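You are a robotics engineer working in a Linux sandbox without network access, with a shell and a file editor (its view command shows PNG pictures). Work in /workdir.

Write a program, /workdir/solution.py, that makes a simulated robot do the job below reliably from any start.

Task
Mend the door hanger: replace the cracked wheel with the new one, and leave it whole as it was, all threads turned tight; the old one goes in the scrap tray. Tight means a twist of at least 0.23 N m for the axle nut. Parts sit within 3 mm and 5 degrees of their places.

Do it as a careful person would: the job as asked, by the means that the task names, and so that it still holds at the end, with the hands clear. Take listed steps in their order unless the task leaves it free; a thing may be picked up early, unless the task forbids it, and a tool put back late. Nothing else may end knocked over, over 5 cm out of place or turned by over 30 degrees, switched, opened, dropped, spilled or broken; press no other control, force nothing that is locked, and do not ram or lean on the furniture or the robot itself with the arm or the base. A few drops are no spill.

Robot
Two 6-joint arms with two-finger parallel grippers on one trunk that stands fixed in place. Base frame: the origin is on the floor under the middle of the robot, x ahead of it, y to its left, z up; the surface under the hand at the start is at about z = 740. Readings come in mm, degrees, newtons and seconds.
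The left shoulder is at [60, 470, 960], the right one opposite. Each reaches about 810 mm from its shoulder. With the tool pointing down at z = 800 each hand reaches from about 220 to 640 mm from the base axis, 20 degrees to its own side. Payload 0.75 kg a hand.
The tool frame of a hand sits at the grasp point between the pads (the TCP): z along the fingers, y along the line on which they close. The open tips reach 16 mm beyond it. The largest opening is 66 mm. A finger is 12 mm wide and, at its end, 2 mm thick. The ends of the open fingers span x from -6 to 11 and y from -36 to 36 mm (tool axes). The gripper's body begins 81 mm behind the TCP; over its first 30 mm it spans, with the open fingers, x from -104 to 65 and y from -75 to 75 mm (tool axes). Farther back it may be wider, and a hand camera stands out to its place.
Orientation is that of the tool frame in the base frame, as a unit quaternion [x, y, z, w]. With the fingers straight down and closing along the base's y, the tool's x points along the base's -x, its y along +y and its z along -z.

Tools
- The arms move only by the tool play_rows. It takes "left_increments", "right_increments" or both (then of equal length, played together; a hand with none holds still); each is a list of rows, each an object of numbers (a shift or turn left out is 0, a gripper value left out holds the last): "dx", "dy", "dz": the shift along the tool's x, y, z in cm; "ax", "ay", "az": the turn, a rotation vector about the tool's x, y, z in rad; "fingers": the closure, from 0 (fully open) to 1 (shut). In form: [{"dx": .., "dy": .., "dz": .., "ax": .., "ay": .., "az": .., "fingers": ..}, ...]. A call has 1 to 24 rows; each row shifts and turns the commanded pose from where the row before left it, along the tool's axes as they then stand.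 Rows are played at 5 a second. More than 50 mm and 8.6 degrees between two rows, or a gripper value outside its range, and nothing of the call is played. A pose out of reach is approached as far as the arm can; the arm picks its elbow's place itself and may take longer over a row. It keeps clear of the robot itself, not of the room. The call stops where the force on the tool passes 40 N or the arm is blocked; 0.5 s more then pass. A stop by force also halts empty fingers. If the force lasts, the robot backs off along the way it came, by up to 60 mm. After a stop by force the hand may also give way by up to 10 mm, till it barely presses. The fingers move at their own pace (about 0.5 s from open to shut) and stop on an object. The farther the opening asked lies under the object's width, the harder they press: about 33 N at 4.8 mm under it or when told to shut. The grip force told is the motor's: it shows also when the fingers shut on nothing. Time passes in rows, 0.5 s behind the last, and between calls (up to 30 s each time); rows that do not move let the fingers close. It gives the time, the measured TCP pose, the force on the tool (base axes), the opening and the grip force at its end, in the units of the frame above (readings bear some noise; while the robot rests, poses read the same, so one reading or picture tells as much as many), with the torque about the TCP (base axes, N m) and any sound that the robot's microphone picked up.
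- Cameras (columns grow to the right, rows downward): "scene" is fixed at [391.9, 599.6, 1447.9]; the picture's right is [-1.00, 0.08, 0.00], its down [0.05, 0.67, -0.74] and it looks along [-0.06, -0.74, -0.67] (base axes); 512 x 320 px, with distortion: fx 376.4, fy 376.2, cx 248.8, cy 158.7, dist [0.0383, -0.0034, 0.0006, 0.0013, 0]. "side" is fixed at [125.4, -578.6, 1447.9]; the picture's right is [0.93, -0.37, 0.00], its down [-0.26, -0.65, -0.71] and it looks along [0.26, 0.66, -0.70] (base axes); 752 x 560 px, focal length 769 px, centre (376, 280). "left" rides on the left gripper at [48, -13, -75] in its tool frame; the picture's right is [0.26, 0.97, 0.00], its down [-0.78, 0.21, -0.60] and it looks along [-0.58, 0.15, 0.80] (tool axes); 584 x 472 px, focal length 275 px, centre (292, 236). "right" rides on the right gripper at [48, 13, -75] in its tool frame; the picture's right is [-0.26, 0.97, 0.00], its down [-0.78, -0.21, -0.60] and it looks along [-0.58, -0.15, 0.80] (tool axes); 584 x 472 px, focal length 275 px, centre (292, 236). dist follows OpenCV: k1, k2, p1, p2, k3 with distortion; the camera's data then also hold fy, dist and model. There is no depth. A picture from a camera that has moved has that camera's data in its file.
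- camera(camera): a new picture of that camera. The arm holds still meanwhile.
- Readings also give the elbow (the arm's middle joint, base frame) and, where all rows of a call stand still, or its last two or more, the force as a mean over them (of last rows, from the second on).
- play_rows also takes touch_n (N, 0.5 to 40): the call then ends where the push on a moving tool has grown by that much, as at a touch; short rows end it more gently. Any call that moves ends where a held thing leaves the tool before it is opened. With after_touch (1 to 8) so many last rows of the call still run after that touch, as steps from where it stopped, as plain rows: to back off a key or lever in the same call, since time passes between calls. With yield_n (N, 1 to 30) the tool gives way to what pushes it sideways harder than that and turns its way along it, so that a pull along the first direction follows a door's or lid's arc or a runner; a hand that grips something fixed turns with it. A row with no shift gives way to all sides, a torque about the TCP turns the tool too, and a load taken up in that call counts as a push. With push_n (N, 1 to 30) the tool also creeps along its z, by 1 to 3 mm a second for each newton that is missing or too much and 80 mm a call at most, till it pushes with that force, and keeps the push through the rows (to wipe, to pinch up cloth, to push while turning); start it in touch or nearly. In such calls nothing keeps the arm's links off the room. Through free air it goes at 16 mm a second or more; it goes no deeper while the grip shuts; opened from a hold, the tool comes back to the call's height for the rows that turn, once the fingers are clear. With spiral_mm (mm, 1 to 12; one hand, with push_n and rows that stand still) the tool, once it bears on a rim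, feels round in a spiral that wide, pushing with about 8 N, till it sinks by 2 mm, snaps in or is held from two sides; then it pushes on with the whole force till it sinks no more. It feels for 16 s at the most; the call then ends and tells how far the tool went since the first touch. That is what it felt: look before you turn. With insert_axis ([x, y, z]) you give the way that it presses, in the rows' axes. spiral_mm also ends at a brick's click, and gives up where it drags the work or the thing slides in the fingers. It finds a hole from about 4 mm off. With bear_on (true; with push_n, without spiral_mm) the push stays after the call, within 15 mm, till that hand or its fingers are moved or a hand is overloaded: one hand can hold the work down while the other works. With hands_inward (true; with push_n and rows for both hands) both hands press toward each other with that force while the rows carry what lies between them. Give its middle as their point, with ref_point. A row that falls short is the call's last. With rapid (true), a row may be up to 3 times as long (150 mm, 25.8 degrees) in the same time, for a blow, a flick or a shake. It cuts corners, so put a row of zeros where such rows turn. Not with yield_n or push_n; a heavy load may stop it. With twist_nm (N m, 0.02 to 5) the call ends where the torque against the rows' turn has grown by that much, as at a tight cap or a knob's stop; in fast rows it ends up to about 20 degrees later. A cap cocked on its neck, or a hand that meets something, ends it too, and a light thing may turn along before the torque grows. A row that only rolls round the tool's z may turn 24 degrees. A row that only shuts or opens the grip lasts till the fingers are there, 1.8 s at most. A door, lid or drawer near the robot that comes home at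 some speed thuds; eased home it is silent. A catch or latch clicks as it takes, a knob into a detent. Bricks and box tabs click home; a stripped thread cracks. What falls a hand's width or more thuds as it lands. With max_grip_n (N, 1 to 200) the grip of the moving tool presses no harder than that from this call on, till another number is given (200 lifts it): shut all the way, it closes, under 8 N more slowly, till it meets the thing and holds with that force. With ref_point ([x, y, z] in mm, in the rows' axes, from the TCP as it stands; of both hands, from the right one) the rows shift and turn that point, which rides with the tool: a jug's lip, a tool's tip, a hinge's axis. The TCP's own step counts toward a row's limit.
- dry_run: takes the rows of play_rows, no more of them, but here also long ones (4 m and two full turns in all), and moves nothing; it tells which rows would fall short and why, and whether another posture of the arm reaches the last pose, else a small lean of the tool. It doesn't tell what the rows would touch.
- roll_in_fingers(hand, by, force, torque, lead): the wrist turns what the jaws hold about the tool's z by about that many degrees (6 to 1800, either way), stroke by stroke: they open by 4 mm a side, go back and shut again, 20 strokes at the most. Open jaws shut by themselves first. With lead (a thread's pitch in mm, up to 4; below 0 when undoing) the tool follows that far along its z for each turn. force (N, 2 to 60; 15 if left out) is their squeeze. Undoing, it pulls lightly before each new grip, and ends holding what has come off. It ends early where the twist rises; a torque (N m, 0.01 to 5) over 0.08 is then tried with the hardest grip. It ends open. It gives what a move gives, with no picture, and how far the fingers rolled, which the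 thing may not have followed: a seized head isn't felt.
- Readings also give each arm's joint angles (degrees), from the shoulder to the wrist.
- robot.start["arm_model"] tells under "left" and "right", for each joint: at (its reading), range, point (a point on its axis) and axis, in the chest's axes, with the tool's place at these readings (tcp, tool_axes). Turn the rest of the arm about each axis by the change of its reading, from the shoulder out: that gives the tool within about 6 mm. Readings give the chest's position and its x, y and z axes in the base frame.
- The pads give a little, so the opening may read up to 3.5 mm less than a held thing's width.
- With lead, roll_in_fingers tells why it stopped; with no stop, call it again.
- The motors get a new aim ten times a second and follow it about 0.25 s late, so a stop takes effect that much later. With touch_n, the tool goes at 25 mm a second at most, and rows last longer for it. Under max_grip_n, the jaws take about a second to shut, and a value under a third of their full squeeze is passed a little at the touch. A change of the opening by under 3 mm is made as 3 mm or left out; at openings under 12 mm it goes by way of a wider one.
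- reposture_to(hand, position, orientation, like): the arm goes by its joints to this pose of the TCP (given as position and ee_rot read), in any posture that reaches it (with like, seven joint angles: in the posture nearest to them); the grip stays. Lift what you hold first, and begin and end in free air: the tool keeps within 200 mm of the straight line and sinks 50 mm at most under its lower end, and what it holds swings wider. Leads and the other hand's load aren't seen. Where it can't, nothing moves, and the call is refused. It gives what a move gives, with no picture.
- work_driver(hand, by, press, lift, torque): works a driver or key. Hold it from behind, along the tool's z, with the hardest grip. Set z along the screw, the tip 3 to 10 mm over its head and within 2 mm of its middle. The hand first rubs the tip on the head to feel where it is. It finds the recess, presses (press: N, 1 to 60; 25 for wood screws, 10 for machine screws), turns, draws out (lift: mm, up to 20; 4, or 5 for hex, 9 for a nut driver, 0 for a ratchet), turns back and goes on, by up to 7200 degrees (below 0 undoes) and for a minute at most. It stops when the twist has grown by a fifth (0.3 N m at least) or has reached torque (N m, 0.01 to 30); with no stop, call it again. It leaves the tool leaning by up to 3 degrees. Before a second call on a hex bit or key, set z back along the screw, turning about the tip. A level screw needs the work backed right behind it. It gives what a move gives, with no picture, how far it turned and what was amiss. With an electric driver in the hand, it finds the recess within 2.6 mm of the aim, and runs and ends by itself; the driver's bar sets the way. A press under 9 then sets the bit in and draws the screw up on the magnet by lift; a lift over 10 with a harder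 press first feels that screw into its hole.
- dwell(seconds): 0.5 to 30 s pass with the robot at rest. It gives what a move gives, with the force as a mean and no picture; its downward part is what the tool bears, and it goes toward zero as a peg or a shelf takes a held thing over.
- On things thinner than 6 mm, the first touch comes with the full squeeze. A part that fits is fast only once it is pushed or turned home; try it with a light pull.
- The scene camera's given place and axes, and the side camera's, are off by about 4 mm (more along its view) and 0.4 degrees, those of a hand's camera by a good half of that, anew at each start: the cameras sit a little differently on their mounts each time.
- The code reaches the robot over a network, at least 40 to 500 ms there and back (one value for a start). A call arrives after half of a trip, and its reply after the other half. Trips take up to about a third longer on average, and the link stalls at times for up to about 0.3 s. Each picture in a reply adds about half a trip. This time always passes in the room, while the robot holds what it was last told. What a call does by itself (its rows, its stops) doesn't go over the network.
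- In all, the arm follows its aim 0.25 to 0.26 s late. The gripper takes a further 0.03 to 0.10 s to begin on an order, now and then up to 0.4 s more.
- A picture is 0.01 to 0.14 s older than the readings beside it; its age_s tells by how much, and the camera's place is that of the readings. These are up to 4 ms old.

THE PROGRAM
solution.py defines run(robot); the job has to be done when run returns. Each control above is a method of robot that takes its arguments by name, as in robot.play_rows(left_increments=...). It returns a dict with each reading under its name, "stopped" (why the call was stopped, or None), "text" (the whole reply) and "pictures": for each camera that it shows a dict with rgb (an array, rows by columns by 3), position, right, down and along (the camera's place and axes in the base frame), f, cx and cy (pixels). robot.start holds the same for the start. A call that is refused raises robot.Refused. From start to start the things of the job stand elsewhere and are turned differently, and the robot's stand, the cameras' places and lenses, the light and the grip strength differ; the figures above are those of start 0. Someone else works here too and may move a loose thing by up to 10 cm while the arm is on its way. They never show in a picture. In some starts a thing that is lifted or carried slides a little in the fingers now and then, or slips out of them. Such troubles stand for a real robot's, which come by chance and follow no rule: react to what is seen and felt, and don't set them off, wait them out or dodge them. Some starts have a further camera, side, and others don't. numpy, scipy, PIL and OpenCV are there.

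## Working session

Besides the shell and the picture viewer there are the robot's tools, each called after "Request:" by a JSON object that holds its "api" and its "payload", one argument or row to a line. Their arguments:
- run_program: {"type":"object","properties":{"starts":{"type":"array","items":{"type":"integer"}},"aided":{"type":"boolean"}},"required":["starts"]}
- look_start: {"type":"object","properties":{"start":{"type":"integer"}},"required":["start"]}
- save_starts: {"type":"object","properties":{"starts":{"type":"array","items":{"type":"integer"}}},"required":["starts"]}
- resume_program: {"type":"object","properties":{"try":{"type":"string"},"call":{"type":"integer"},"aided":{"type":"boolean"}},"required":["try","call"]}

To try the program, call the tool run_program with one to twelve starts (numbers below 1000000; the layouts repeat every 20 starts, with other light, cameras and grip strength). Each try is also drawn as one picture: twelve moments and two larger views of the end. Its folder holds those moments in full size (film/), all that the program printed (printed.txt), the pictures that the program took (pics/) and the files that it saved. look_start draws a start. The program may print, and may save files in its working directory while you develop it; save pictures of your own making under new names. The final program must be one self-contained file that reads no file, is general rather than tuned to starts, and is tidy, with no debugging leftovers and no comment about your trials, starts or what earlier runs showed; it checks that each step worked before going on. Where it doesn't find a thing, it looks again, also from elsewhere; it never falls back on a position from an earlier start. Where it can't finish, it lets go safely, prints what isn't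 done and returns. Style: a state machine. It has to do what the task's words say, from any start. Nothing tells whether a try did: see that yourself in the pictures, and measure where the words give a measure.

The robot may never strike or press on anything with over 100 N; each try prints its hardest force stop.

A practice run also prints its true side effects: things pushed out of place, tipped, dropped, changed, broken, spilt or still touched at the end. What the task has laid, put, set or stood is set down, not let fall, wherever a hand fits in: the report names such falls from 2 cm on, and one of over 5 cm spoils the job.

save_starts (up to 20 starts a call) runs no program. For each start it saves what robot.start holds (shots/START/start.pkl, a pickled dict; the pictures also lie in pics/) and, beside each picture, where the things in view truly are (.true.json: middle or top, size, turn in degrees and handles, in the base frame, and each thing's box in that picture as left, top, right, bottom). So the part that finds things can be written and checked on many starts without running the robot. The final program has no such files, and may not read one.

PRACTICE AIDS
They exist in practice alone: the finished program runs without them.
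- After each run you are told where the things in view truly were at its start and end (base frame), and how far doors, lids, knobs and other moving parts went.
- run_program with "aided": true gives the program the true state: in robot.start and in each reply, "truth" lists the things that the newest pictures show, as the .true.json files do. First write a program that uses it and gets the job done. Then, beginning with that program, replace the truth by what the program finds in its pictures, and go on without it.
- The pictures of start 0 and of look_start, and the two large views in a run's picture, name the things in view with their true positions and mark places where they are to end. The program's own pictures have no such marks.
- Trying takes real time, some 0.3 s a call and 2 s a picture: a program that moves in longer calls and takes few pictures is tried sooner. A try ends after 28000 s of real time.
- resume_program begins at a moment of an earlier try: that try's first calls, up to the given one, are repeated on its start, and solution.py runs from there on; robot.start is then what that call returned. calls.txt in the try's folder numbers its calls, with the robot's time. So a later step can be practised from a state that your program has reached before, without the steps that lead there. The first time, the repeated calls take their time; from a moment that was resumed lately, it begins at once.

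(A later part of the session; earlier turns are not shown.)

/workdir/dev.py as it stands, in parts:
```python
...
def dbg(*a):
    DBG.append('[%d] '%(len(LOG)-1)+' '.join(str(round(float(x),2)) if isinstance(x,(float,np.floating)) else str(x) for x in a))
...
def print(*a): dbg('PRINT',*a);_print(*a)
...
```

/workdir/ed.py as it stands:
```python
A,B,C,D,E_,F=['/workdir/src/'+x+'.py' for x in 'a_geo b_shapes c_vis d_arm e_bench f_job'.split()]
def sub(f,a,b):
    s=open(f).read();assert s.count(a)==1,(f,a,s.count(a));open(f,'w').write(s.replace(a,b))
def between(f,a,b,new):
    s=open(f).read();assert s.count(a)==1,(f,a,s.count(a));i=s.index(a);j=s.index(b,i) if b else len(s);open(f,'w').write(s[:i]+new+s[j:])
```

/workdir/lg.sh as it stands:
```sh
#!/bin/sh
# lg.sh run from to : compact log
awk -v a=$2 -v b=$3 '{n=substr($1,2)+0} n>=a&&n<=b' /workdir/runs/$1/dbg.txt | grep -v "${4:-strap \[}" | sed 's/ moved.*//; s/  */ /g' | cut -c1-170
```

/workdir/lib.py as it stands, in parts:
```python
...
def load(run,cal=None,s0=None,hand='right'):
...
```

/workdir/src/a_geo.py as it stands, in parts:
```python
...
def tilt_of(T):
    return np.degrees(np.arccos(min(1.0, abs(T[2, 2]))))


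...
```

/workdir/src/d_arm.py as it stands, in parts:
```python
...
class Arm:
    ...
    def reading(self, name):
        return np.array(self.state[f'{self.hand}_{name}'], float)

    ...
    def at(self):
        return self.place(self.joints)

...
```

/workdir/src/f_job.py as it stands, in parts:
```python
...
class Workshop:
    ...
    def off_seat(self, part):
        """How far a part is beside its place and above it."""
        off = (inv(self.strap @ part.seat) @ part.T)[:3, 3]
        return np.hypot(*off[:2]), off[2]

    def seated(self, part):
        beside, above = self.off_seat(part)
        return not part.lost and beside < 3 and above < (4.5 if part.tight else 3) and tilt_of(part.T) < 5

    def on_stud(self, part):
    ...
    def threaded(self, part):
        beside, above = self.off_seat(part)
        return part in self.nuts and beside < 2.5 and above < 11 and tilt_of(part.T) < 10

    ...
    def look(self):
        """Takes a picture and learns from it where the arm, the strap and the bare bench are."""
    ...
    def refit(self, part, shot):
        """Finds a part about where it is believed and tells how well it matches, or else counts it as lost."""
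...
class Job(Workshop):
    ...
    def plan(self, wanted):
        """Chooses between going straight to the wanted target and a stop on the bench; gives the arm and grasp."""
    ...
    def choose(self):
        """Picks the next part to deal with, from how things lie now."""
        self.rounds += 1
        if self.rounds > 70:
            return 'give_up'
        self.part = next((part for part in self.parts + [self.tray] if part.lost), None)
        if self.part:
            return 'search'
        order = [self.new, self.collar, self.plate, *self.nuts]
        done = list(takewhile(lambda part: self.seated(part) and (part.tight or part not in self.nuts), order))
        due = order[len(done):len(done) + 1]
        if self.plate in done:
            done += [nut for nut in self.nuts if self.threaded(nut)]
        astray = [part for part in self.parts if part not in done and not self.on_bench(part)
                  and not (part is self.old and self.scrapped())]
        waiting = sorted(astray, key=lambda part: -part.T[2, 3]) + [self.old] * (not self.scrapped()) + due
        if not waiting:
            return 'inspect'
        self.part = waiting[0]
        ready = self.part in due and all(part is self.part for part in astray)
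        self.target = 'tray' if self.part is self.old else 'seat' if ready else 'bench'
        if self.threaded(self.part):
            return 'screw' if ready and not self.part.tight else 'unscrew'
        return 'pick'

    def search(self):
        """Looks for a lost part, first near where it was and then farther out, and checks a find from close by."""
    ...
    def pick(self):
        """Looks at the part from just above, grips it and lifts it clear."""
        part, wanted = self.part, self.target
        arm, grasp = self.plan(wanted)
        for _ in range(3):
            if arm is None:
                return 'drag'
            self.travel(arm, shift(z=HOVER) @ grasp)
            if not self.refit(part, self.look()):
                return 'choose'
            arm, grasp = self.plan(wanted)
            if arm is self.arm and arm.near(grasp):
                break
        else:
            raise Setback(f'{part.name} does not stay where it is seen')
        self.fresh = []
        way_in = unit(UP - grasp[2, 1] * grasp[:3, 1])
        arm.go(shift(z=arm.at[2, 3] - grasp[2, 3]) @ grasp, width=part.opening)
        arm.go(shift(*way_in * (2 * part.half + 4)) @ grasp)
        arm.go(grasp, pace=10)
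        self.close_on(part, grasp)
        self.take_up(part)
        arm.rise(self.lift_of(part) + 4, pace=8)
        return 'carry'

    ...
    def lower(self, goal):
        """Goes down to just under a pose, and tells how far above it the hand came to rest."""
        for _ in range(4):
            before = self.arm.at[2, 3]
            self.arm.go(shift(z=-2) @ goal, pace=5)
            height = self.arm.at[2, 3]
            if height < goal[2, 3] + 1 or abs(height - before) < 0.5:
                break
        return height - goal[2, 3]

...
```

Request:
{"api": "run_program", "payload": {
  "starts": [208,204,153,157,158,160,161,162,163,164],
  "aided": true
}}

```text
start 208: the program ran to its end; ended at 1130 s after 482 calls; force stops 0; side effects: none; picture: runs/037_start208/film.png
truly, at the start (base frame, mm): new wheel middle [460.0, -281.0, 751.0], turned 172.0 degrees; cheek plate middle [520.0, -127.0, 818.0], turned -90.0 degrees; axle nut middle [520.0, -95.0, 826.0], turned -90.0 degrees; axle nut middle [520.0, -159.0, 826.0], turned -90.0 degrees; cracked wheel middle [520.0, -95.0, 794.0], turned -90.0 degrees; scrap top [345.0, 119.0, 744.0], turned -87.0 degrees; combination spanner middle [355.0, -134.0, 757.0], turned -72.0 degrees; scrap tray middle [345.0, 119.0, 754.0], turned -87.0 degrees; spanner rest middle [355.0, -134.0, 747.0], turned -72.0 degrees; hanger strap middle [520.0, -43.0, 801.0], turned -90.0 degrees; thumb nut middle [317.0, 292.0, 749.0], turned 0.0 degrees; star knob middle [390.0, 299.0, 754.0], turned 0.0 degrees; brass liner middle [470.0, 309.0, 762.0], turned 0.0 degrees; nylon liner middle [398.0, -420.0, 748.0], turned -115.0 degrees; drill bushing middle [530.0, 309.0, 763.0], turned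 0.0 degrees; thick washer middle [320.0, 355.0, 744.0], turned 0.0 degrees
truly, at the end (base frame, mm): new wheel middle [519.0, -95.0, 794.0], turned 164.0 degrees; brass collar middle [519.0, -95.0, 809.0], turned -82.0 degrees; cheek plate middle [519.0, -127.0, 818.0], turned -90.0 degrees; axle nut middle [519.0, -95.0, 826.0], turned 179.0 degrees; axle nut middle [519.0, -159.0, 826.0], turned 137.0 degrees; cracked wheel middle [342.0, 122.0, 755.0], turned -60.0 degrees; scrap top [342.0, 120.0, 744.0], turned -88.0 degrees; star knob middle [390.0, 379.0, 754.0], turned 0.0 degrees; thick washer middle [320.0, 355.0, 744.0], turned 0.0 degrees; thick washer middle [320.0, 415.0, 744.0], turned 0.0 degrees; thumb nut middle [317.0, 292.0, 749.0], turned 0.0 degrees; star knob middle [390.0, 299.0, 754.0], turned 0.0 degrees; nylon liner middle [398.0, -420.0, 748.0], turned -115.0 degrees; keeper bar middle [355.0, 495.0, 751.0], turned -78.0 degrees; brass liner middle [470.0, 371.0, 762.0], turned 0.0 degrees; rubber buffer middle [340.0, -520.0, 749.0], turned 0.0 degrees
The hanger is mended. Twists: the axle nut 0.43 N m and the post's nut 0.41 N m.
calls 483 pics 52 real 1347 wait 1271 undone 0

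start 204: the program ran to its end; ended at 1087 s after 503 calls; force stops 0; side effects: none; picture: runs/037_start204/film.png
truly, at the start (base frame, mm): new wheel middle [575.0, 32.0, 751.0], turned 74.0 degrees; cheek plate middle [470.0, -77.0, 818.0], turned -90.0 degrees; axle nut middle [470.0, -45.0, 826.0], turned -90.0 degrees; axle nut middle [470.0, -109.0, 826.0], turned -90.0 degrees; cracked wheel middle [470.0, -45.0, 794.0], turned -90.0 degrees; scrap top [354.0, 218.0, 744.0], turned -66.0 degrees; scrap tray middle [354.0, 218.0, 754.0], turned -66.0 degrees; hanger strap middle [470.0, 7.0, 801.0], turned -90.0 degrees; combination spanner middle [341.0, -79.0, 757.0], turned -80.0 degrees; spanner rest middle [341.0, -79.0, 747.0], turned -80.0 degrees; star knob middle [340.0, 349.0, 754.0], turned 0.0 degrees; thumb nut middle [267.0, 342.0, 749.0], turned 0.0 degrees; brass liner middle [420.0, 359.0, 762.0], turned 0.0 degrees; drill bushing middle [480.0, 359.0, 763.0], turned 0.0 degrees; thick washer middle [270.0, 405.0, 744.0], turned 0.0 degrees; stop pin middle [540.0, 359.0, 772.0], turned 0.0 degrees
truly, at the end (base frame, mm): new wheel middle [471.0, -45.0, 794.0], turned 70.0 degrees; cheek plate middle [471.0, -77.0, 818.0], turned -90.0 degrees; axle nut middle [471.0, -45.0, 826.0], turned -45.0 degrees; axle nut middle [471.0, -109.0, 826.0], turned 75.0 degrees; cracked wheel middle [354.0, 218.0, 755.0], turned -167.0 degrees; scrap top [354.0, 217.0, 744.0], turned -66.0 degrees; star knob middle [340.0, 349.0, 754.0], turned 0.0 degrees; star knob middle [340.0, 429.0, 754.0], turned 0.0 degrees; thumb nut middle [267.0, 342.0, 749.0], turned 0.0 degrees; thick washer middle [270.0, 405.0, 744.0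], turned 0.0 degrees; brass liner middle [420.0, 359.0, 762.0], turned 0.0 degrees; nylon liner middle [348.0, -370.0, 748.0], turned -115.0 degrees; brass liner middle [420.0, 421.0, 762.0], turned 0.0 degrees; rubber buffer middle [290.0, -470.0, 749.0], turned 0.0 degrees; thick washer middle [270.0, 465.0, 744.0], turned 0.0 degrees; nylon liner middle [360.0, -445.0, 748.0], turned -75.0 degrees
The hanger is mended. Twists: the axle nut 0.48 N m and the post's nut 0.44 N m.
calls 504 pics 52 real 1293 wait 1216 undone 0

start 153: the program ran to its end; ended at 1452 s after 616 calls; force stops 4, the hardest at 48 N; side effects: none; picture: runs/037_start153/film.png
truly, at the start (base frame, mm): new wheel middle [442.0, -184.0, 751.0], turned -95.0 degrees; brass collar middle [470.0, 55.0, 809.0], turned -90.0 degrees; cheek plate middle [470.0, 23.0, 818.0], turned -90.0 degrees; axle nut middle [470.0, 55.0, 826.0], turned -90.0 degrees; axle nut middle [470.0, -9.0, 826.0], turned -90.0 degrees; cracked wheel middle [470.0, 55.0, 794.0], turned -90.0 degrees; scrap top [344.0, 332.0, 744.0], turned -91.0 degrees; drill bushing middle [480.0, 459.0, 763.0], turned 0.0 degrees; brass liner middle [420.0, 459.0, 762.0], turned 0.0 degrees; stop pin middle [540.0, 459.0, 772.0], turned 0.0 degrees; scrap tray middle [344.0, 332.0, 754.0], turned -91.0 degrees; combination spanner middle [315.0, 49.0, 757.0], turned -104.0 degrees; star knob middle [340.0, 449.0, 754.0], turned 0.0 degrees; bushing holder middle [480.0, 490.0, 752.0], turned -90.0 degrees; drill bushing middle [480.0, 521.0, 763.0], turned 0.0 degrees; brass liner middle [420.0, 521.0, 762.0], turned 0.0 degrees
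truly, at the end (base frame, mm): new wheel middle [468.0, 55.0, 794.0], turned -110.0 degrees; brass collar middle [469.0, 54.0, 809.0], turned -55.0 degrees; cheek plate middle [468.0, 22.0, 818.0], turned -91.0 degrees; axle nut middle [469.0, 55.0, 826.0], turned 76.0 degrees; axle nut middle [468.0, -9.0, 826.0], turned -48.0 degrees; cracked wheel middle [343.0, 332.0, 755.0], turned -83.0 degrees; scrap top [344.0, 331.0, 744.0], turned -91.0 degrees; rubber buffer middle [290.0, -370.0, 749.0], turned 0.0 degrees; star knob middle [340.0, 449.0, 754.0], turned 0.0 degrees; nylon liner middle [360.0, -345.0, 748.0], turned -75.0 degrees; thumb nut middle [267.0, 442.0, 749.0], turned 0.0 degrees; scrap tray middle [344.0, 331.0, 754.0], turned -91.0 degrees; nylon liner middle [348.0, -270.0, 748.0], turned -115.0 degrees; brass liner middle [420.0, 459.0, 762.0], turned 0.0 degrees; slide bar middle [335.0, -515.0, 748.0], turned -85.0 degrees; star knob middle [340.0, 529.0, 754.0], turned 0.0 degrees
Setback in unscrew: stopped in row 14 (right hand): the force on the tool passed its limit at 40 N (the readings are from after the stop); the commanded pose is now the measured one
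Setback in carry: stopped in row 7 (right hand): the force on the tool passed its limit at 40 N (the readings are from after the stop); the commanded pose is now the measured one
Setback in recover: stopped in row 4 (right hand): the held thing left the tool; the commanded pose is now the measured one
Setback in set_down: stopped in row 3 (left hand): the force on the tool passed its limit at 48 N (the readings are from after the stop); the commanded pose is now the measured one
Setback in set_down: stopped in row 3 (left hand): the force on the tool passed its limit at 40 N (the readings are from after the stop); the commanded pose is now the measured one
The hanger is mended. Twists: the axle nut 0.42 N m and the post's nut 0.44 N m.
calls 617 pics 69 real 1757 wait 1665 undone 0

start 157: the program ran to its end; ended at 1082 s after 521 calls; force stops 0; side effects: none; picture: runs/037_start157/film.png
truly, at the start (base frame, mm): new wheel middle [379.0, -395.0, 751.0], turned -42.0 degrees; cheek plate middle [470.0, -177.0, 818.0], turned -90.0 degrees; axle nut middle [470.0, -145.0, 826.0], turned -90.0 degrees; axle nut middle [470.0, -209.0, 826.0], turned -90.0 degrees; cracked wheel middle [470.0, -145.0, 794.0], turned -90.0 degrees; scrap top [400.0, 140.0, 744.0], turned -62.0 degrees; combination spanner middle [353.0, -180.0, 757.0], turned -65.0 degrees; spanner rest middle [353.0, -180.0, 747.0], turned -65.0 degrees; hanger strap middle [470.0, -93.0, 801.0], turned -90.0 degrees; scrap tray middle [400.0, 140.0, 754.0], turned -62.0 degrees; star knob middle [340.0, 249.0, 754.0], turned 0.0 degrees; brass liner middle [420.0, 259.0, 762.0], turned 0.0 degrees; thumb nut middle [267.0, 242.0, 749.0], turned 0.0 degrees; drill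 bushing middle [480.0, 259.0, 763.0], turned 0.0 degrees; brass liner middle [420.0, 321.0, 762.0], turned 0.0 degrees; star knob middle [340.0, 329.0, 754.0], turned 0.0 degrees
truly, at the end (base frame, mm): new wheel middle [470.0, -145.0, 794.0], turned -42.0 degrees; cheek plate middle [470.0, -176.0, 818.0], turned -91.0 degrees; axle nut middle [470.0, -145.0, 826.0], turned 77.0 degrees; axle nut middle [470.0, -209.0, 826.0], turned 16.0 degrees; cracked wheel middle [401.0, 140.0, 755.0], turned -102.0 degrees; scrap top [400.0, 140.0, 744.0], turned -62.0 degrees; brass liner middle [420.0, 321.0, 762.0], turned 0.0 degrees; thick washer middle [270.0, 305.0, 744.0], turned 0.0 degrees; star knob middle [340.0, 249.0, 754.0], turned 0.0 degrees; nylon liner middle [348.0, -470.0, 748.0], turned -115.0 degrees; thumb nut middle [267.0, 242.0, 749.0], turned 0.0 degrees; brass liner middle [420.0, 259.0, 762.0], turned 0.0 degrees; drill bushing middle [480.0, 321.0, 763.0], turned 0.0 degrees; combination spanner middle [353.0, -180.0, 757.0], turned -65.0 degrees; nylon liner middle [360.0, -545.0, 748.0], turned -75.0 degrees; drill bushing middle [480.0, 259.0, 763.0], turned 0.0 degrees
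The hanger is mended. Twists: the axle nut 0.43 N m and the post's nut 0.45 N m.
calls 522 pics 56 real 1311 wait 1246 undone 0

start 158: the program ran to its end; ended at 1293 s after 534 calls; force stops 0; side effects: none; picture: runs/037_start158/film.png
truly, at the start (base frame, mm): new wheel middle [471.0, -339.0, 751.0], turned 75.0 degrees; cheek plate middle [520.0, -127.0, 818.0], turned -90.0 degrees; axle nut middle [520.0, -95.0, 826.0], turned -90.0 degrees; axle nut middle [520.0, -159.0, 826.0], turned -90.0 degrees; cracked wheel middle [520.0, -95.0, 794.0], turned -90.0 degrees; scrap top [393.0, 175.0, 744.0], turned -97.0 degrees; combination spanner middle [387.0, -103.0, 757.0], turned -63.0 degrees; spanner rest middle [387.0, -103.0, 747.0], turned -63.0 degrees; scrap tray middle [393.0, 175.0, 754.0], turned -97.0 degrees; hanger strap middle [520.0, -43.0, 801.0], turned -90.0 degrees; thumb nut middle [317.0, 292.0, 749.0], turned 0.0 degrees; star knob middle [390.0, 299.0, 754.0], turned 0.0 degrees; brass liner middle [470.0, 309.0, 762.0], turned 0.0 degrees; thick washer middle [320.0, 355.0, 744.0], turned 0.0 degrees; drill bushing middle [530.0, 309.0, 763.0], turned 0.0 degrees; star knob middle [390.0, 379.0, 754.0], turned 0.0 degrees
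truly, at the end (base frame, mm): new wheel middle [520.0, -96.0, 794.0], turned -35.0 degrees; cheek plate middle [520.0, -128.0, 818.0], turned -91.0 degrees; axle nut middle [520.0, -95.0, 826.0], turned 138.0 degrees; axle nut middle [520.0, -159.0, 826.0], turned 75.0 degrees; cracked wheel middle [394.0, 175.0, 755.0], turned -75.0 degrees; scrap top [394.0, 175.0, 744.0], turned -97.0 degrees; star knob middle [390.0, 379.0, 754.0], turned 0.0 degrees; thumb nut middle [317.0, 292.0, 749.0], turned 0.0 degrees; star knob middle [390.0, 299.0, 754.0], turned 0.0 degrees; nylon liner middle [398.0, -420.0, 748.0], turned -115.0 degrees; keeper bar middle [355.0, 495.0, 751.0], turned -78.0 degrees; rubber buffer middle [340.0, -520.0, 749.0], turned 0.0 degrees; brass liner middle [470.0, 309.0, 762.0], turned 0.0 degrees; nylon liner middle [410.0, -495.0, 748.0], turned -75.0 degrees; drill bushing middle [530.0, 371.0, 763.0], turned 0.0 degrees; drill bushing middle [530.0, 309.0, 763.0], turned 0.0 degrees
The hanger is mended. Twists: the axle nut 0.41 N m and the post's nut 0.37 N m.
calls 535 pics 54 real 1566 wait 1499 undone 0

start 160: the program ran to its end; ended at 982 s after 477 calls; force stops 0; side effects: none; picture: runs/037_start160/film.png
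truly, at the start (base frame, mm): new wheel middle [397.0, -204.0, 751.0], turned 19.0 degrees; cheek plate middle [470.0, -177.0, 818.0], turned -90.0 degrees; axle nut middle [470.0, -145.0, 826.0], turned -90.0 degrees; axle nut middle [470.0, -209.0, 826.0], turned -90.0 degrees; cracked wheel middle [470.0, -145.0, 794.0], turned -90.0 degrees; scrap top [355.0, 138.0, 744.0], turned -96.0 degrees; scrap tray middle [355.0, 138.0, 754.0], turned -96.0 degrees; star knob middle [340.0, 249.0, 754.0], turned 0.0 degrees; brass liner middle [420.0, 259.0, 762.0], turned 0.0 degrees; thumb nut middle [267.0, 242.0, 749.0], turned 0.0 degrees; combination spanner middle [283.0, -180.0, 757.0], turned -88.0 degrees; spanner rest middle [283.0, -180.0, 747.0], turned -88.0 degrees; drill bushing middle [480.0, 259.0, 763.0], turned 0.0 degrees; hanger strap middle [470.0, -93.0, 801.0], turned -90.0 degrees; brass liner middle [420.0, 321.0, 762.0], turned 0.0 degrees; star knob middle [340.0, 329.0, 754.0], turned 0.0 degrees
truly, at the end (base frame, mm): new wheel middle [471.0, -145.0, 794.0], turned 24.0 degrees; cheek plate middle [472.0, -177.0, 818.0], turned -90.0 degrees; axle nut middle [471.0, -145.0, 826.0], turned 76.0 degrees; axle nut middle [472.0, -209.0, 826.0], turned 15.0 degrees; cracked wheel middle [356.0, 138.0, 755.0], turned -95.0 degrees; scrap top [355.0, 138.0, 744.0], turned -96.0 degrees; star knob middle [340.0, 329.0, 754.0], turned 0.0 degrees; keeper bar middle [305.0, 445.0, 751.0], turned -78.0 degrees; thick washer middle [270.0, 365.0, 744.0], turned 0.0 degrees; thick washer middle [270.0, 305.0, 744.0], turned 0.0 degrees; nylon liner middle [348.0, -470.0, 748.0], turned -115.0 degrees; brass liner middle [420.0, 321.0, 762.0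], turned 0.0 degrees; star knob middle [340.0, 249.0, 754.0], turned 0.0 degrees; thumb nut middle [267.0, 242.0, 749.0], turned 0.0 degrees; brass liner middle [420.0, 259.0, 762.0], turned 0.0 degrees; drill bushing middle [480.0, 321.0, 763.0], turned 0.0 degrees
The hanger is mended. Twists: the axle nut 0.41 N m and the post's nut 0.51 N m.
calls 478 pics 54 real 1158 wait 1083 undone 0

start 161: the program ran to its end; ended at 1323 s after 536 calls; force stops 0; side effects: none; picture: runs/037_start161/film.png
truly, at the start (base frame, mm): new wheel middle [310.0, -262.0, 751.0], turned -91.0 degrees; cheek plate middle [470.0, -77.0, 818.0], turned -90.0 degrees; axle nut middle [470.0, -45.0, 826.0], turned -90.0 degrees; axle nut middle [470.0, -109.0, 826.0], turned -90.0 degrees; cracked wheel middle [470.0, -45.0, 794.0], turned -90.0 degrees; scrap top [326.0, 188.0, 744.0], turned -117.0 degrees; combination spanner middle [354.0, -53.0, 757.0], turned -87.0 degrees; spanner rest middle [354.0, -53.0, 747.0], turned -87.0 degrees; scrap tray middle [326.0, 188.0, 754.0], turned -117.0 degrees; hanger strap middle [470.0, 7.0, 801.0], turned -90.0 degrees; star knob middle [340.0, 349.0, 754.0], turned 0.0 degrees; nylon liner middle [348.0, -370.0, 748.0], turned -115.0 degrees; thumb nut middle [267.0, 342.0, 749.0], turned 0.0 degrees; brass liner middle [420.0, 359.0, 762.0], turned 0.0 degrees; bolt guide middle [480.0, -360.0, 751.0], turned -84.0 degrees; drill bushing middle [480.0, 359.0, 763.0], turned 0.0 degrees
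truly, at the end (base frame, mm): new wheel middle [469.0, -45.0, 794.0], turned 35.0 degrees; cheek plate middle [468.0, -77.0, 818.0], turned -92.0 degrees; axle nut middle [469.0, -45.0, 826.0], turned 11.0 degrees; axle nut middle [468.0, -109.0, 826.0], turned 75.0 degrees; cracked wheel middle [322.0, 187.0, 755.0], turned -105.0 degrees; scrap top [321.0, 188.0, 744.0], turned -117.0 degrees; star knob middle [340.0, 349.0, 754.0], turned 0.0 degrees; star knob middle [340.0, 429.0, 754.0], turned 0.0 degrees; thumb nut middle [267.0, 342.0, 749.0], turned 0.0 degrees; thick washer middle [270.0, 405.0, 744.0], turned 0.0 degrees; brass liner middle [420.0, 359.0, 762.0], turned 0.0 degrees; nylon liner middle [348.0, -370.0, 748.0], turned -115.0 degrees; brass liner middle [420.0, 421.0, 762.0], turned 0.0 degrees; rubber buffer middle [290.0, -470.0, 749.0], turned 0.0 degrees; nylon liner middle [360.0, -445.0, 748.0], turned -75.0 degrees; thick washer middle [270.0, 465.0, 744.0], turned 0.0 degrees
The hanger is mended. Twists: the axle nut 0.45 N m and the post's nut 0.41 N m.
calls 537 pics 59 real 1527 wait 1424 undone 0

start 162: the program ran to its end; ended at 1049 s after 501 calls; force stops 0; side effects: none; picture: runs/037_start162/film.png
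truly, at the start (base frame, mm): new wheel middle [418.0, -280.0, 751.0], turned -167.0 degrees; cheek plate middle [470.0, -77.0, 818.0], turned -90.0 degrees; axle nut middle [470.0, -45.0, 826.0], turned -90.0 degrees; axle nut middle [470.0, -109.0, 826.0], turned -90.0 degrees; cracked wheel middle [470.0, -45.0, 794.0], turned -90.0 degrees; scrap top [358.0, 241.0, 744.0], turned -79.0 degrees; combination spanner middle [315.0, -94.0, 757.0], turned -109.0 degrees; spanner rest middle [315.0, -94.0, 747.0], turned -109.0 degrees; hanger strap middle [470.0, 7.0, 801.0], turned -90.0 degrees; nylon liner middle [348.0, -370.0, 748.0], turned -115.0 degrees; bolt guide middle [480.0, -360.0, 751.0], turned -84.0 degrees; leaflet middle [670.0, -143.0, 873.0], turned -93.0 degrees; scrap tray middle [358.0, 241.0, 754.0], turned -79.0 degrees; star knob middle [340.0, 349.0, 754.0], turned 0.0 degrees; bolt guide middle [490.0, -425.0, 751.0], turned -94.0 degrees; nylon liner middle [360.0, -445.0, 748.0], turned -75.0 degrees
truly, at the end (base frame, mm): new wheel middle [469.0, -46.0, 794.0], turned -151.0 degrees; cheek plate middle [468.0, -78.0, 818.0], turned -90.0 degrees; axle nut middle [469.0, -45.0, 826.0], turned -122.0 degrees; axle nut middle [468.0, -109.0, 826.0], turned 76.0 degrees; cracked wheel middle [359.0, 239.0, 755.0], turned -46.0 degrees; scrap top [359.0, 238.0, 744.0], turned -79.0 degrees; star knob middle [340.0, 349.0, 754.0], turned 0.0 degrees; thumb nut middle [267.0, 342.0, 749.0], turned 0.0 degrees; star knob middle [340.0, 429.0, 754.0], turned 0.0 degrees; nylon liner middle [348.0, -370.0, 748.0], turned -115.0 degrees; thick washer middle [270.0, 405.0, 744.0], turned 0.0 degrees; brass liner middle [420.0, 359.0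, 762.0], turned 0.0 degrees; rubber buffer middle [290.0, -470.0, 749.0], turned 0.0 degrees; nylon liner middle [360.0, -445.0, 748.0], turned -75.0 degrees; brass liner middle [420.0, 421.0, 762.0], turned 0.0 degrees; thick washer middle [270.0, 465.0, 744.0], turned 0.0 degrees
The hanger is mended. Twists: the axle nut 0.44 N m and the post's nut 0.41 N m.
calls 502 pics 54 real 1256 wait 1185 undone 0

start 163: the program ran to its end; ended at 1306 s after 527 calls; force stops 0; side effects: none; picture: runs/037_start163/film.png
truly, at the start (base frame, mm): new wheel middle [416.0, -343.0, 751.0], turned -125.0 degrees; cheek plate middle [520.0, -127.0, 818.0], turned -90.0 degrees; axle nut middle [520.0, -95.0, 826.0], turned -90.0 degrees; axle nut middle [520.0, -159.0, 826.0], turned -90.0 degrees; cracked wheel middle [520.0, -95.0, 794.0], turned -90.0 degrees; scrap top [334.0, 152.0, 744.0], turned -71.0 degrees; combination spanner middle [417.0, -112.0, 757.0], turned -64.0 degrees; spanner rest middle [416.0, -113.0, 747.0], turned -64.0 degrees; scrap tray middle [334.0, 152.0, 754.0], turned -71.0 degrees; nylon liner middle [398.0, -420.0, 748.0], turned -115.0 degrees; hanger strap middle [520.0, -43.0, 801.0], turned -90.0 degrees; thumb nut middle [317.0, 292.0, 749.0], turned 0.0 degrees; bolt guide middle [530.0, -410.0, 751.0], turned -84.0 degrees; star knob middle [390.0, 299.0, 754.0], turned 0.0 degrees; nylon liner middle [410.0, -495.0, 748.0], turned -75.0 degrees; rubber buffer middle [340.0, -520.0, 749.0], turned 0.0 degrees
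truly, at the end (base frame, mm): new wheel middle [519.0, -95.0, 794.0], turned -120.0 degrees; cheek plate middle [519.0, -127.0, 818.0], turned -90.0 degrees; axle nut middle [520.0, -95.0, 826.0], turned 76.0 degrees; axle nut middle [519.0, -159.0, 826.0], turned 76.0 degrees; cracked wheel middle [337.0, 152.0, 755.0], turned -109.0 degrees; scrap top [334.0, 150.0, 744.0], turned -71.0 degrees; star knob middle [390.0, 379.0, 754.0], turned 0.0 degrees; thick washer middle [320.0, 355.0, 744.0], turned 0.0 degrees; thick washer middle [320.0, 415.0, 744.0], turned 0.0 degrees; thumb nut middle [317.0, 292.0, 749.0], turned 0.0 degrees; star knob middle [390.0, 299.0, 754.0], turned 0.0 degrees; nylon liner middle [398.0, -420.0, 748.0], turned -115.0 degrees; keeper bar middle [355.0, 495.0, 751.0], turned -78.0 degrees; brass liner middle [470.0, 371.0, 762.0], turned 0.0 degrees; rubber buffer middle [340.0, -520.0, 749.0], turned 0.0 degrees; brass liner middle [470.0, 309.0, 762.0], turned 0.0 degrees
The hanger is mended. Twists: the axle nut 0.41 N m and the post's nut 0.40 N m.
calls 528 pics 63 real 1574 wait 1475 undone 0

start 164: the program ran to its end; ended at 1144 s after 524 calls; force stops 0; side effects: none; picture: runs/037_start164/film.png
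truly, at the start (base frame, mm): new wheel middle [575.0, 32.0, 751.0], turned 74.0 degrees; cheek plate middle [470.0, -77.0, 818.0], turned -90.0 degrees; axle nut middle [470.0, -45.0, 826.0], turned -90.0 degrees; axle nut middle [470.0, -109.0, 826.0], turned -90.0 degrees; cracked wheel middle [470.0, -45.0, 794.0], turned -90.0 degrees; scrap top [354.0, 218.0, 744.0], turned -66.0 degrees; scrap tray middle [354.0, 218.0, 754.0], turned -66.0 degrees; combination spanner middle [341.0, -79.0, 757.0], turned -80.0 degrees; spanner rest middle [341.0, -79.0, 747.0], turned -80.0 degrees; hanger strap middle [470.0, 7.0, 801.0], turned -90.0 degrees; star knob middle [340.0, 349.0, 754.0], turned 0.0 degrees; thumb nut middle [267.0, 342.0, 749.0], turned 0.0 degrees; brass liner middle [420.0, 359.0, 762.0], turned 0.0 degrees; drill bushing middle [480.0, 359.0, 763.0], turned 0.0 degrees; thick washer middle [270.0, 405.0, 744.0], turned 0.0 degrees; nylon liner middle [348.0, -370.0, 748.0], turned -115.0 degrees
truly, at the end (base frame, mm): new wheel middle [470.0, -44.0, 794.0], turned 74.0 degrees; cheek plate middle [470.0, -77.0, 818.0], turned -91.0 degrees; axle nut middle [470.0, -45.0, 826.0], turned -103.0 degrees; axle nut middle [470.0, -109.0, 826.0], turned 76.0 degrees; cracked wheel middle [354.0, 218.0, 755.0], turned -150.0 degrees; scrap top [355.0, 217.0, 744.0], turned -66.0 degrees; star knob middle [340.0, 349.0, 754.0], turned 0.0 degrees; star knob middle [340.0, 429.0, 754.0], turned 0.0 degrees; thumb nut middle [267.0, 342.0, 749.0], turned 0.0 degrees; brass liner middle [420.0, 359.0, 762.0], turned 0.0 degrees; brass liner middle [420.0, 421.0, 762.0], turned 0.0 degrees; nylon liner middle [348.0, -370.0, 748.0], turned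 -115.0 degrees; rubber buffer middle [290.0, -470.0, 749.0], turned 0.0 degrees; nylon liner middle [360.0, -445.0, 748.0], turned -75.0 degrees; drill bushing middle [480.0, 359.0, 763.0], turned 0.0 degrees; drill bushing middle [480.0, 421.0, 763.0], turned 0.0 degrees
The hanger is mended. Twists: the axle nut 0.41 N m and the post's nut 0.42 N m.
calls 525 pics 52 real 1310 wait 1236 undone 0
```

```bash
cd /workdir && cat > t37.py <<'EOF'
import pickle,numpy as np,sys,os
np.set_printoptions(precision=1,suppress=True)
run=sys.argv[1];L=pickle.load(open(f'/workdir/runs/{run}/log.pkl','rb'));B=int(sys.argv[2]) if len(sys.argv)>2 else 4
for s,(n,k,r) in enumerate(L):
    if r.get('stopped') and 'limit' in r['stopped']:
        print('---',flush=True);os.system(f"./lg.sh {run} {s-B} {s+2} 'strap \\[\\|learn\\|PRINT\\|STOPPED' | cut -c1-135")
        for i in range(s-1,s+2):
            n,k,r=L[i]
            if n!='play_rows': continue
            h='right' if 'right_increments' in k else 'left';rows=k[h+'_increments']
            print(i,len(rows),np.array([sum(x.get(c,0) for x in rows) for c in('dx','dy','dz','az')])*[10,10,10,57],r[h+'_position'],r[h+'_wrist_force'],r[h+'_joint angles'][3],flush=True)
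EOF
python3 t37.py 037_start153
```

```text
---
[138] settled 1 [-0.01 0.34 -0.19 -0.15 0.11 0.22]
[139] grip 0 16.3 27.2
[140] roll 300.72 twist 166.99 torque 0.01 w 16.2 [ -1.35 -64.37 104.17] F [6.4 7.4 4.4]
[141] grip 34.0 34.2 0.1
[141] settled 0 [-0.4 0.47 2.52 0.09 -0.02 -0.58]
[143] == recover the post's nut bench right t=441
[144] grip 47.2 47.3 0.1
[144] == unscrew the post's nut bench right t=443
141 5 [0. 0. 0. 0.] [464.7, 1.6, 847.6] [-1.7, -1.8, 1.1] 32.1
142 14 [  0.    0.    0.  298.5] [475.1, -19.5, 839.0] [1.3, 0.8, 1.1] 33.7
143 4 [0. 0. 0. 0.] [475.6, -19.4, 838.4] [10.9, 10.4, 1.0] 33.7
---
[156] settled 3 [-0.79 0.14 0.62 0.05 0.13 0.15]
[157] grip 0 16.2 26.9
[158] go [ -1.2 -66.6 123.92] miss [ 3.49 -2.54 4.63 0.02 -0.27 -0.28] F [ 0.48 2.81 -12.53] w 16.3
[159] go [ -1.2 -66.6 123.92] miss [ 3.86 -3.19 2.04 -0.1 -0.28 -0.31] F [ 6.01 11.71 -9.29] w 16.3
[159] == carry the post's nut bench right t=478
[161] == recover the post's nut bench right t=488
159 5 [-4.2  4.1  7.1  0.1] [461.6, 3.9, 865.0] [9.1, 14.7, -8.7] 38.0
160 24 [ 17.   12.3   9.9 168.7] [456.7, 1.1, 851.1] [17.5, 19.2, 4.6] 40.1
161 4 [0. 0. 0. 0.] [456.7, 1.0, 851.0] [6.4, 5.6, 0.1] 40.2
---
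[250] fly left [-162.55 162.41 36.25] yaw 120.19 lean 7.84 slack 277.78 at [-163.54 162.65 49.1 ]
[251] track cracked wheel pic [36] share 0.98 merit 0.69 [-160.92 158.25 46.7 ] tilt 0.65 yaw 0.43 ERR [0.12 0.25 0.7 ] 0
[251] == set_down the cracked wheel bench left t=733
[252] go [-162.61 162.4 21.4 ] miss [ 0.74 -0.83 1.2 -0.34 -0.21 0.18] F [-2.91 2.65 4.04] w 55.3
[253] go [-162.61 162.4 11.4 ] miss [-0.16 0.07 -5.99 -0.11 0.16 1.24] F [-7.91 10.23 31.98] w 55.3
[255] == recover the cracked wheel bench left t=744
[256] go [-162.36 162.05 36.43] miss [-2.16 1.77 -5. 0.45 0.8 0.06] F [ 3.53 -2.58 -8.88] w 55.3
[256] == carry the cracked wheel bench left t=747
253 6 [-2.   0.4 10.8  0. ] [307.5, 215.6, 755.8] [-8.4, 10.5, 33.3] 125.3
254 6 [ 2.9 -0.7  3.  -0.7] [307.6, 215.2, 755.9] [-0.9, 0.4, 4.1] 125.3
255 4 [0. 0. 0. 0.] [307.5, 215.3, 755.9] [0.1, -0.1, 2.5] 125.3
---
[258] fly left [-162.61 162.4 33.4 ] yaw 120.14 lean 7.86 slack 278.41 at [-162.18 162.21 49.94]
[259] track cracked wheel pic [37] share 0.99 merit 0.7 [-159.53 157.83 47.54] tilt 0.07 yaw 0.56 ERR [ 0.51 -0.17 1.54] 1
[259] == set_down the cracked wheel bench left t=756
[260] go [-162.6 162.41 24.13] miss [ 0.68 -1.23 2.02 -0.28 -0.21 -0.07] F [ 1.25 -1.58 4.41] w 55.3
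[261] go [-162.6 162.41 14.13] miss [ 0.59 -0.82 -3.42 -0.21 -0.05 1.32] F [-8. 10.97 22.36] w 55.3
[263] == recover the cracked wheel bench left t=767
[264] go [-162.85 162.81 36.4 ] miss [ 0.35 0.31 -1.62 0.09 -0.07 -0.08] F [-0.15 0.56 -9.92] w 55.3
[264] == carry the cracked wheel bench left t=770
261 6 [3.9 0.1 8.3 0.4] [306.9, 216.6, 755.9] [-7.9, 10.8, 22.8] 125.4
262 5 [ 3.1 -0.6  2.  -0.7] [307.2, 216.1, 755.9] [0.8, -0.6, 1.9] 125.4
263 4 [0. 0. 0. 0.] [307.2, 216.1, 755.9] [-0.2, -0.7, 0.2] 125.4
```

```bash
cd /workdir && ./lg.sh 037_start153 144 176 'learn\|PRINT\|STOPPED\| go ' | cut -c1-135; python3 - <<'EOF'
import pickle
L=pickle.load(open('/workdir/runs/037_start153/log.pkl','rb'))
for i in range(133,146):
    n,k,r=L[i]
    if n=='play_rows': print(i,r['time_s'],r['right_joint angles'],r['right_position'])
print(L[142][2]['text'][:420]); print(L[142][2]['left_position'])
EOF
```

```text
[144] grip 47.2 47.3 0.1
[144] == unscrew the post's nut bench right t=443
[146] fly right [ -1.64 -64.21 143.73] yaw -81.41 lean 5.0 slack 1.85 at [ -0.54 -64.65 143.25]
[147] strap [-0.87 0.15] -0.4
[147] track axle nut pic [20] share 0.76 merit 0.75 [ 1.46 -62.98 92.69] tilt 0.36 yaw -140.74 ERR [0.46 1.02 0.69] 0
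[147] == pick the post's nut bench right t=447
[147] grasp bench 1.68 ('right', array([ -2.48, -66.18, 105.63]), -141, 8) 0.3s
[149] fly right [ -2.48 -66.18 150.63] yaw -140.74 lean 7.66 slack 10.18 at [ -2.27 -66.7 151.82]
[150] strap [0.98 0.47] 0.32
[150] track axle nut pic [21] share 0.86 merit 0.88 [ 1.89 -63.54 92.86] tilt 0.34 yaw -140.09 ERR [0.89 0.46 0.86] 0
[150] grasp bench 1.64 ('right', array([ -2.01, -66.78, 105.8 ]), -140, 8) 0.3s
[156] settled 3 [-0.79 0.14 0.62 0.05 0.13 0.15]
[157] grip 0 16.2 26.9
[159] == carry the post's nut bench right t=478
[161] == recover the post's nut bench right t=488
[163] == recover the post's nut bench right t=493
[163] == search the post's nut bench right t=493
[164] fly right [-23.96 -86.64 167.16] yaw -139.8 lean 12.0 slack 49.92 at [-25.97 -87.15 166.76]
[165] strap [0.85 0.2 ] 0.27
[167] fly right [-24.04 -86.57 167.16] yaw 20.54 lean 12.0 slack 49.76 at [-22.48 -85.18 174.16]
[168] strap [0.33 0.05] 0.13
[168] spot axle nut pic [22, 23] share 0.81 merit 0.79 [ 1.33 -64.18 89.98] tilt 4.08 yaw 67.45 ERR [ 0.33 -0.18 -2.02] 0
[169] fly right [ -8.34 -75.28 159.24] yaw 20.53 lean 12.0 slack 33.38 at [ -8.6 -74.76 161. ]
[170] strap [ 0.39 -0.24] 0.13
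[170] track axle nut pic [24] share 0.86 merit 0.8 [ 0.76 -64.76 91.15] tilt 3.29 yaw -172.26 ERR [-0.24 -0.76 -0.85] 0
[170] == unscrew the post's nut bench right t=510
[171] fly right [ 0.07 -64.78 143.86] yaw 7.89 lean 6.0 slack 2.99 at [ 1.6 -64.77 144.51]
[172] strap [0.99 0.04] 0.09
[172] track axle nut pic [25] share 0.82 merit 0.8 [ 1.35 -63.87 91.86] tilt 3.26 yaw -172.01 ERR [ 0.35 0.13 -0.14] 0
[173] settled 0 [ 0.02 -0.11 1.16 0.02 0.12 0.24]
[175] grip 34.0 33.8 0.1
133 353.0 [49.1, 60.1, 0.0, 32.9, 0.8, 77.6, 132.8] [465.3, 1.9, 845.3]
134 356.8 [49.2, 60.2, 0.0, 32.7, 0.7, 77.7, -167.5] [464.8, 2.4, 844.8]
135 358.7 [49.2, 60.4, 0.0, 32.5, 0.6, 78.2, -167.7] [464.2, 1.0, 843.8]
136 360.6 [49.2, 60.2, 0.0, 31.6, 0.6, 78.7, -167.7] [465.6, 2.5, 850.8]
137 364.5 [49.2, 59.5, 0.0, 31.6, 0.7, 78.7, 132.0] [466.2, 3.8, 859.1]
138 366.3 [49.2, 59.9, 0.0, 33.1, 0.6, 77.6, 132.7] [464.4, 2.1, 846.0]
139 368.4 [49.2, 59.9, 0.0, 32.9, 0.7, 77.8, 132.7] [464.4, 2.1, 846.5]
140 372.1 [49.2, 60.3, 0.0, 32.2, 0.7, 78.1, -167.0] [465.1, 2.6, 846.8]
141 374.0 [49.2, 60.2, 0.0, 32.1, 0.6, 78.5, -167.6] [464.7, 1.6, 847.6]
142 378.1 [47.6, 60.2, 0.0, 33.7, -0.9, 79.5, 129.5] [475.1, -19.5, 839.0]
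143 379.7 [47.6, 60.2, 0.0, 33.7, -1.0, 79.2, 129.8] [475.6, -19.4, 838.4]
144 381.8 [47.6, 60.1, 0.0, 33.6, -1.0, 79.6, 129.8] [475.1, -19.8, 840.5]
145 383.9 [47.6, 59.5, 0.0, 30.2, -1.0, 83.4, 129.4] [475.2, -19.5, 864.1]
time_s: 378.1
left_position: [297.2, 384.0, 1053.6]
left_ee_rot: [-0.032, 0.999, -0.002, 0.005]
left_wrist_force: [0.6, -0.7, 0.3]
left_wrist_torque: [-0.03, 0.0, 0.01]
left_grip_width: 66.0
left_gripper_force: 0.1
left_joint angles: [20.0, -20.6, 0.0, 112.2, -0.1, 87.7, 23.6]
left_elbow: [12.9, 487.0, 1262.1]
right_position: [475.1, -19.5, 839.0]
right_ee_rot: [0.653, 0.755, 0.058, 0.009]
right_wrist_force: [1.3, 0.
[297.2, 384.0, 1053.6]
```

```bash
cd /workdir && python3 - <<'EOF'
from ed import *
sub(F,"""        beside, above = self.off_seat(part)
        return part in self.nuts and beside < 2.5 and above < 11 and tilt_of(part.T) < 10
""","""        \"\"\"Whether a part is a nut that its stud's thread may be holding.\"\"\"
        beside, above = self.off_seat(part)
        return part in self.nuts and beside < 5 and above < (11 if tilt_of(part.T) < 20 else 7)

    def cocked(self, nut):
        beside, above = self.off_seat(nut)
        return above > 7 and (beside > 3 or tilt_of(nut.T) > 10)
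""")
sub(F,"return 'screw' if ready and not self.part.tight else 'unscrew'","return 'screw' if ready and not (self.part.tight or self.cocked(self.part)) else 'unscrew'")
sub(F,"""            if not self.refit(part, self.look()):
                return 'choose'
            arm, grasp = self.plan(wanted)""","""            if not self.refit(part, self.look()) or self.threaded(part):
                return 'choose'
            arm, grasp = self.plan(wanted)""")
sub(F,"""            height = self.arm.at[2, 3]
            if height < goal[2, 3] + 1 or abs(height - before) < 0.5:
""","""            height, push = self.arm.at[2, 3], self.arm.reading('mean force')[2]
            if height < goal[2, 3] + 1 or abs(height - before) < 0.5 or push > 17:
""")
EOF
cat > t38.py <<'EOF'
import pickle,glob,re,collections
for f in sorted(glob.glob('runs/02[89]*/dbg.txt')+glob.glob('runs/03*/dbg.txt')):
    L=open(f).read().split('\n')
    for i,l in enumerate(L):
        if 'PRINT Setback' in l and 'limit' in l:
            n=int(l[1:l.index(']')])-1;G=pickle.load(open(f.replace('dbg.txt','log.pkl'),'rb'));k=G[n][1];h='right' if 'right_increments' in k else 'left';rows=k[h+'_increments']
            print(f.split('/')[1],n,l.split()[4],re.search(r'row (\d+)',l)[1]+'/%d'%len(rows),re.search(r'at (\d+) N',l)[1],'elbow',G[n][2][h+'_joint angles'][3],'dz %.0f'%(10*sum(r.get('dz',0) for r in rows)),'F0',G[n-1][2].get(h+'_wrist_force'),'|',' '.join(L[i-2].split()[1:3]))
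EOF
python3 t38.py
```

```text
029_start13 540 fit: 1/5 40 elbow 46.1 dz 3 F0 [0.9, -1.3, -1.2] | go [
030_start109 305 pick: 1/5 40 elbow 115.6 dz 0 F0 [-7.1, -4.6, 8.6] | settled 0
030_start113 289 carry: 7/12 40 elbow 107.8 dz -2 F0 None | track cracked
032_start110 600 recover: 6/7 40 elbow 72.7 dz 12 F0 [9.8, 10.5, -20.1] | go [
032_start110 607 carry: 3/5 40 elbow 69.5 dz 4 F0 [10.3, 10.9, -15.9] | go [
032_start113 120 unscrew: 10/14 40 elbow 33.0 dz 0 F0 [6.4, 6.2, 3.9] | settled 2
032_start116 274 drag: 6/9 40 elbow 59.3 dz 14 F0 [-9.4, -9.2, 4.4] | go [-79.95
033_start141 334 start_nut: 3/6 40 elbow 38.6 dz 17 F0 [6.7, 5.3, -0.2] | == start_nut
035_start144 290 pick: 3/5 42 elbow 51.2 dz 4 F0 [0.1, -2.5, 32.4] | go [81.68
035_start156 351 pick: 3/7 40 elbow 102.4 dz 16 F0 [-18.9, -12.9, 20.2] | go [
037_start153 142 unscrew: 14/14 40 elbow 33.7 dz 0 F0 [-1.7, -1.8, 1.1] | settled 0
037_start153 160 carry: 7/24 40 elbow 40.1 dz 10 F0 [9.1, 14.7, -8.7] | == carry
037_start153 254 set_down: 3/6 48 elbow 125.3 dz 3 F0 [-8.4, 10.5, 33.3] | go [-162.61
037_start153 262 set_down: 3/5 40 elbow 125.4 dz 2 F0 [-7.9, 10.8, 22.8] | go [-162.6
```

```bash
cd /workdir && cat src/[a-z]_*.py > solution.py && python3 -c "import solution" && awk 'length>120' src/*.py | wc -l && wc -l solution.py && diff old/solution_036.py solution.py; df -h /workdir | tail -1; ls
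```

```text
0
1915 solution.py
1127c1127,1128
<         self.lost, self.half_hidden, self.tight, self.setbacks, self.stops = True, False, False, 0, 0
---
>         self.lost, self.half_hidden, self.setbacks, self.stops = True, False, 0, 0
>         self.tight, self.twist = False, 0.0
1207a1209
>         """Whether a part is a nut that its stud's thread may be holding."""
1209c1211,1215
<         return part in self.nuts and beside < 2.5 and above < 11 and tilt_of(part.T) < 10
---
>         return part in self.nuts and beside < 5 and above < (11 if tilt_of(part.T) < 20 else 7)
> 
>     def cocked(self, nut):
>         beside, above = self.off_seat(nut)
>         return above > 7 and (beside > 3 or tilt_of(nut.T) > 10)
1522c1528
<             return 'screw' if ready and not self.part.tight else 'unscrew'
---
>             return 'screw' if ready and not (self.part.tight or self.cocked(self.part)) else 'unscrew'
1565c1571
<             if not self.refit(part, self.look()):
---
>             if not self.refit(part, self.look()) or self.threaded(part):
1663,1664c1669,1670
<             height = self.arm.at[2, 3]
<             if height < goal[2, 3] + 1 or abs(height - before) < 0.5:
---
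>             height, push = self.arm.at[2, 3], self.arm.reading('mean force')[2]
>             if height < goal[2, 3] + 1 or abs(height - before) < 0.5 or push > 17:
1825a1832
>         nut.twist = most
1897,1898c1904,1905
<         undone = self.undone()
<         print('Not done: ' + '; '.join(undone) if undone else 'The hanger is mended.')
---
>         undone, twists = self.undone(), ' and '.join(f'{nut.name} {nut.twist:.2f} N m' for nut in self.nuts)
>         print('Not done: ' + '; '.join(undone) if undone else f'The hanger is mended. Twists: {twists}.')
/dev/vda        252G  5.7G   76G   7% /
a1.py
a2.py
dat.py
dev.py
e1.py
e10.py
e11.py
e12.py
e13.py
e14.py
e15.py
e16.py
e2.py
e3.py
e4.py
e5.py
e6.py
e7.py
e8.py
e9.py
ecom.py
ed.py
errs.pkl
exp_base.py
fing.py
fing2.py
fing3.py
fits.pkl
kin.py
lg.sh
lib.py
mk.sh
mont.py
old
paints.pkl
pics
pics.py
reach.py
runs
shots
solution.py
src
st.sh
start0
summ.py
t1.py
t10.py
t11.py
t12.py
t13.py
t14.py
t15.py
t16.py
t17.py
t18.py
t19.py
t2.py
t20.py
t21.py
t22.py
t23.py
t24.py
t25.py
t26.py
t27.py
t28.py
t29.py
t3.py
t30.py
t31.py
t32.py
t33.py
t34.py
t35.py
t36.py
t37.py
t38.py
t4.py
t5.py
t6.py
t7.py
t8.py
t9.py
tq.sh
v
x1.py
x2.py
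x3.py
```

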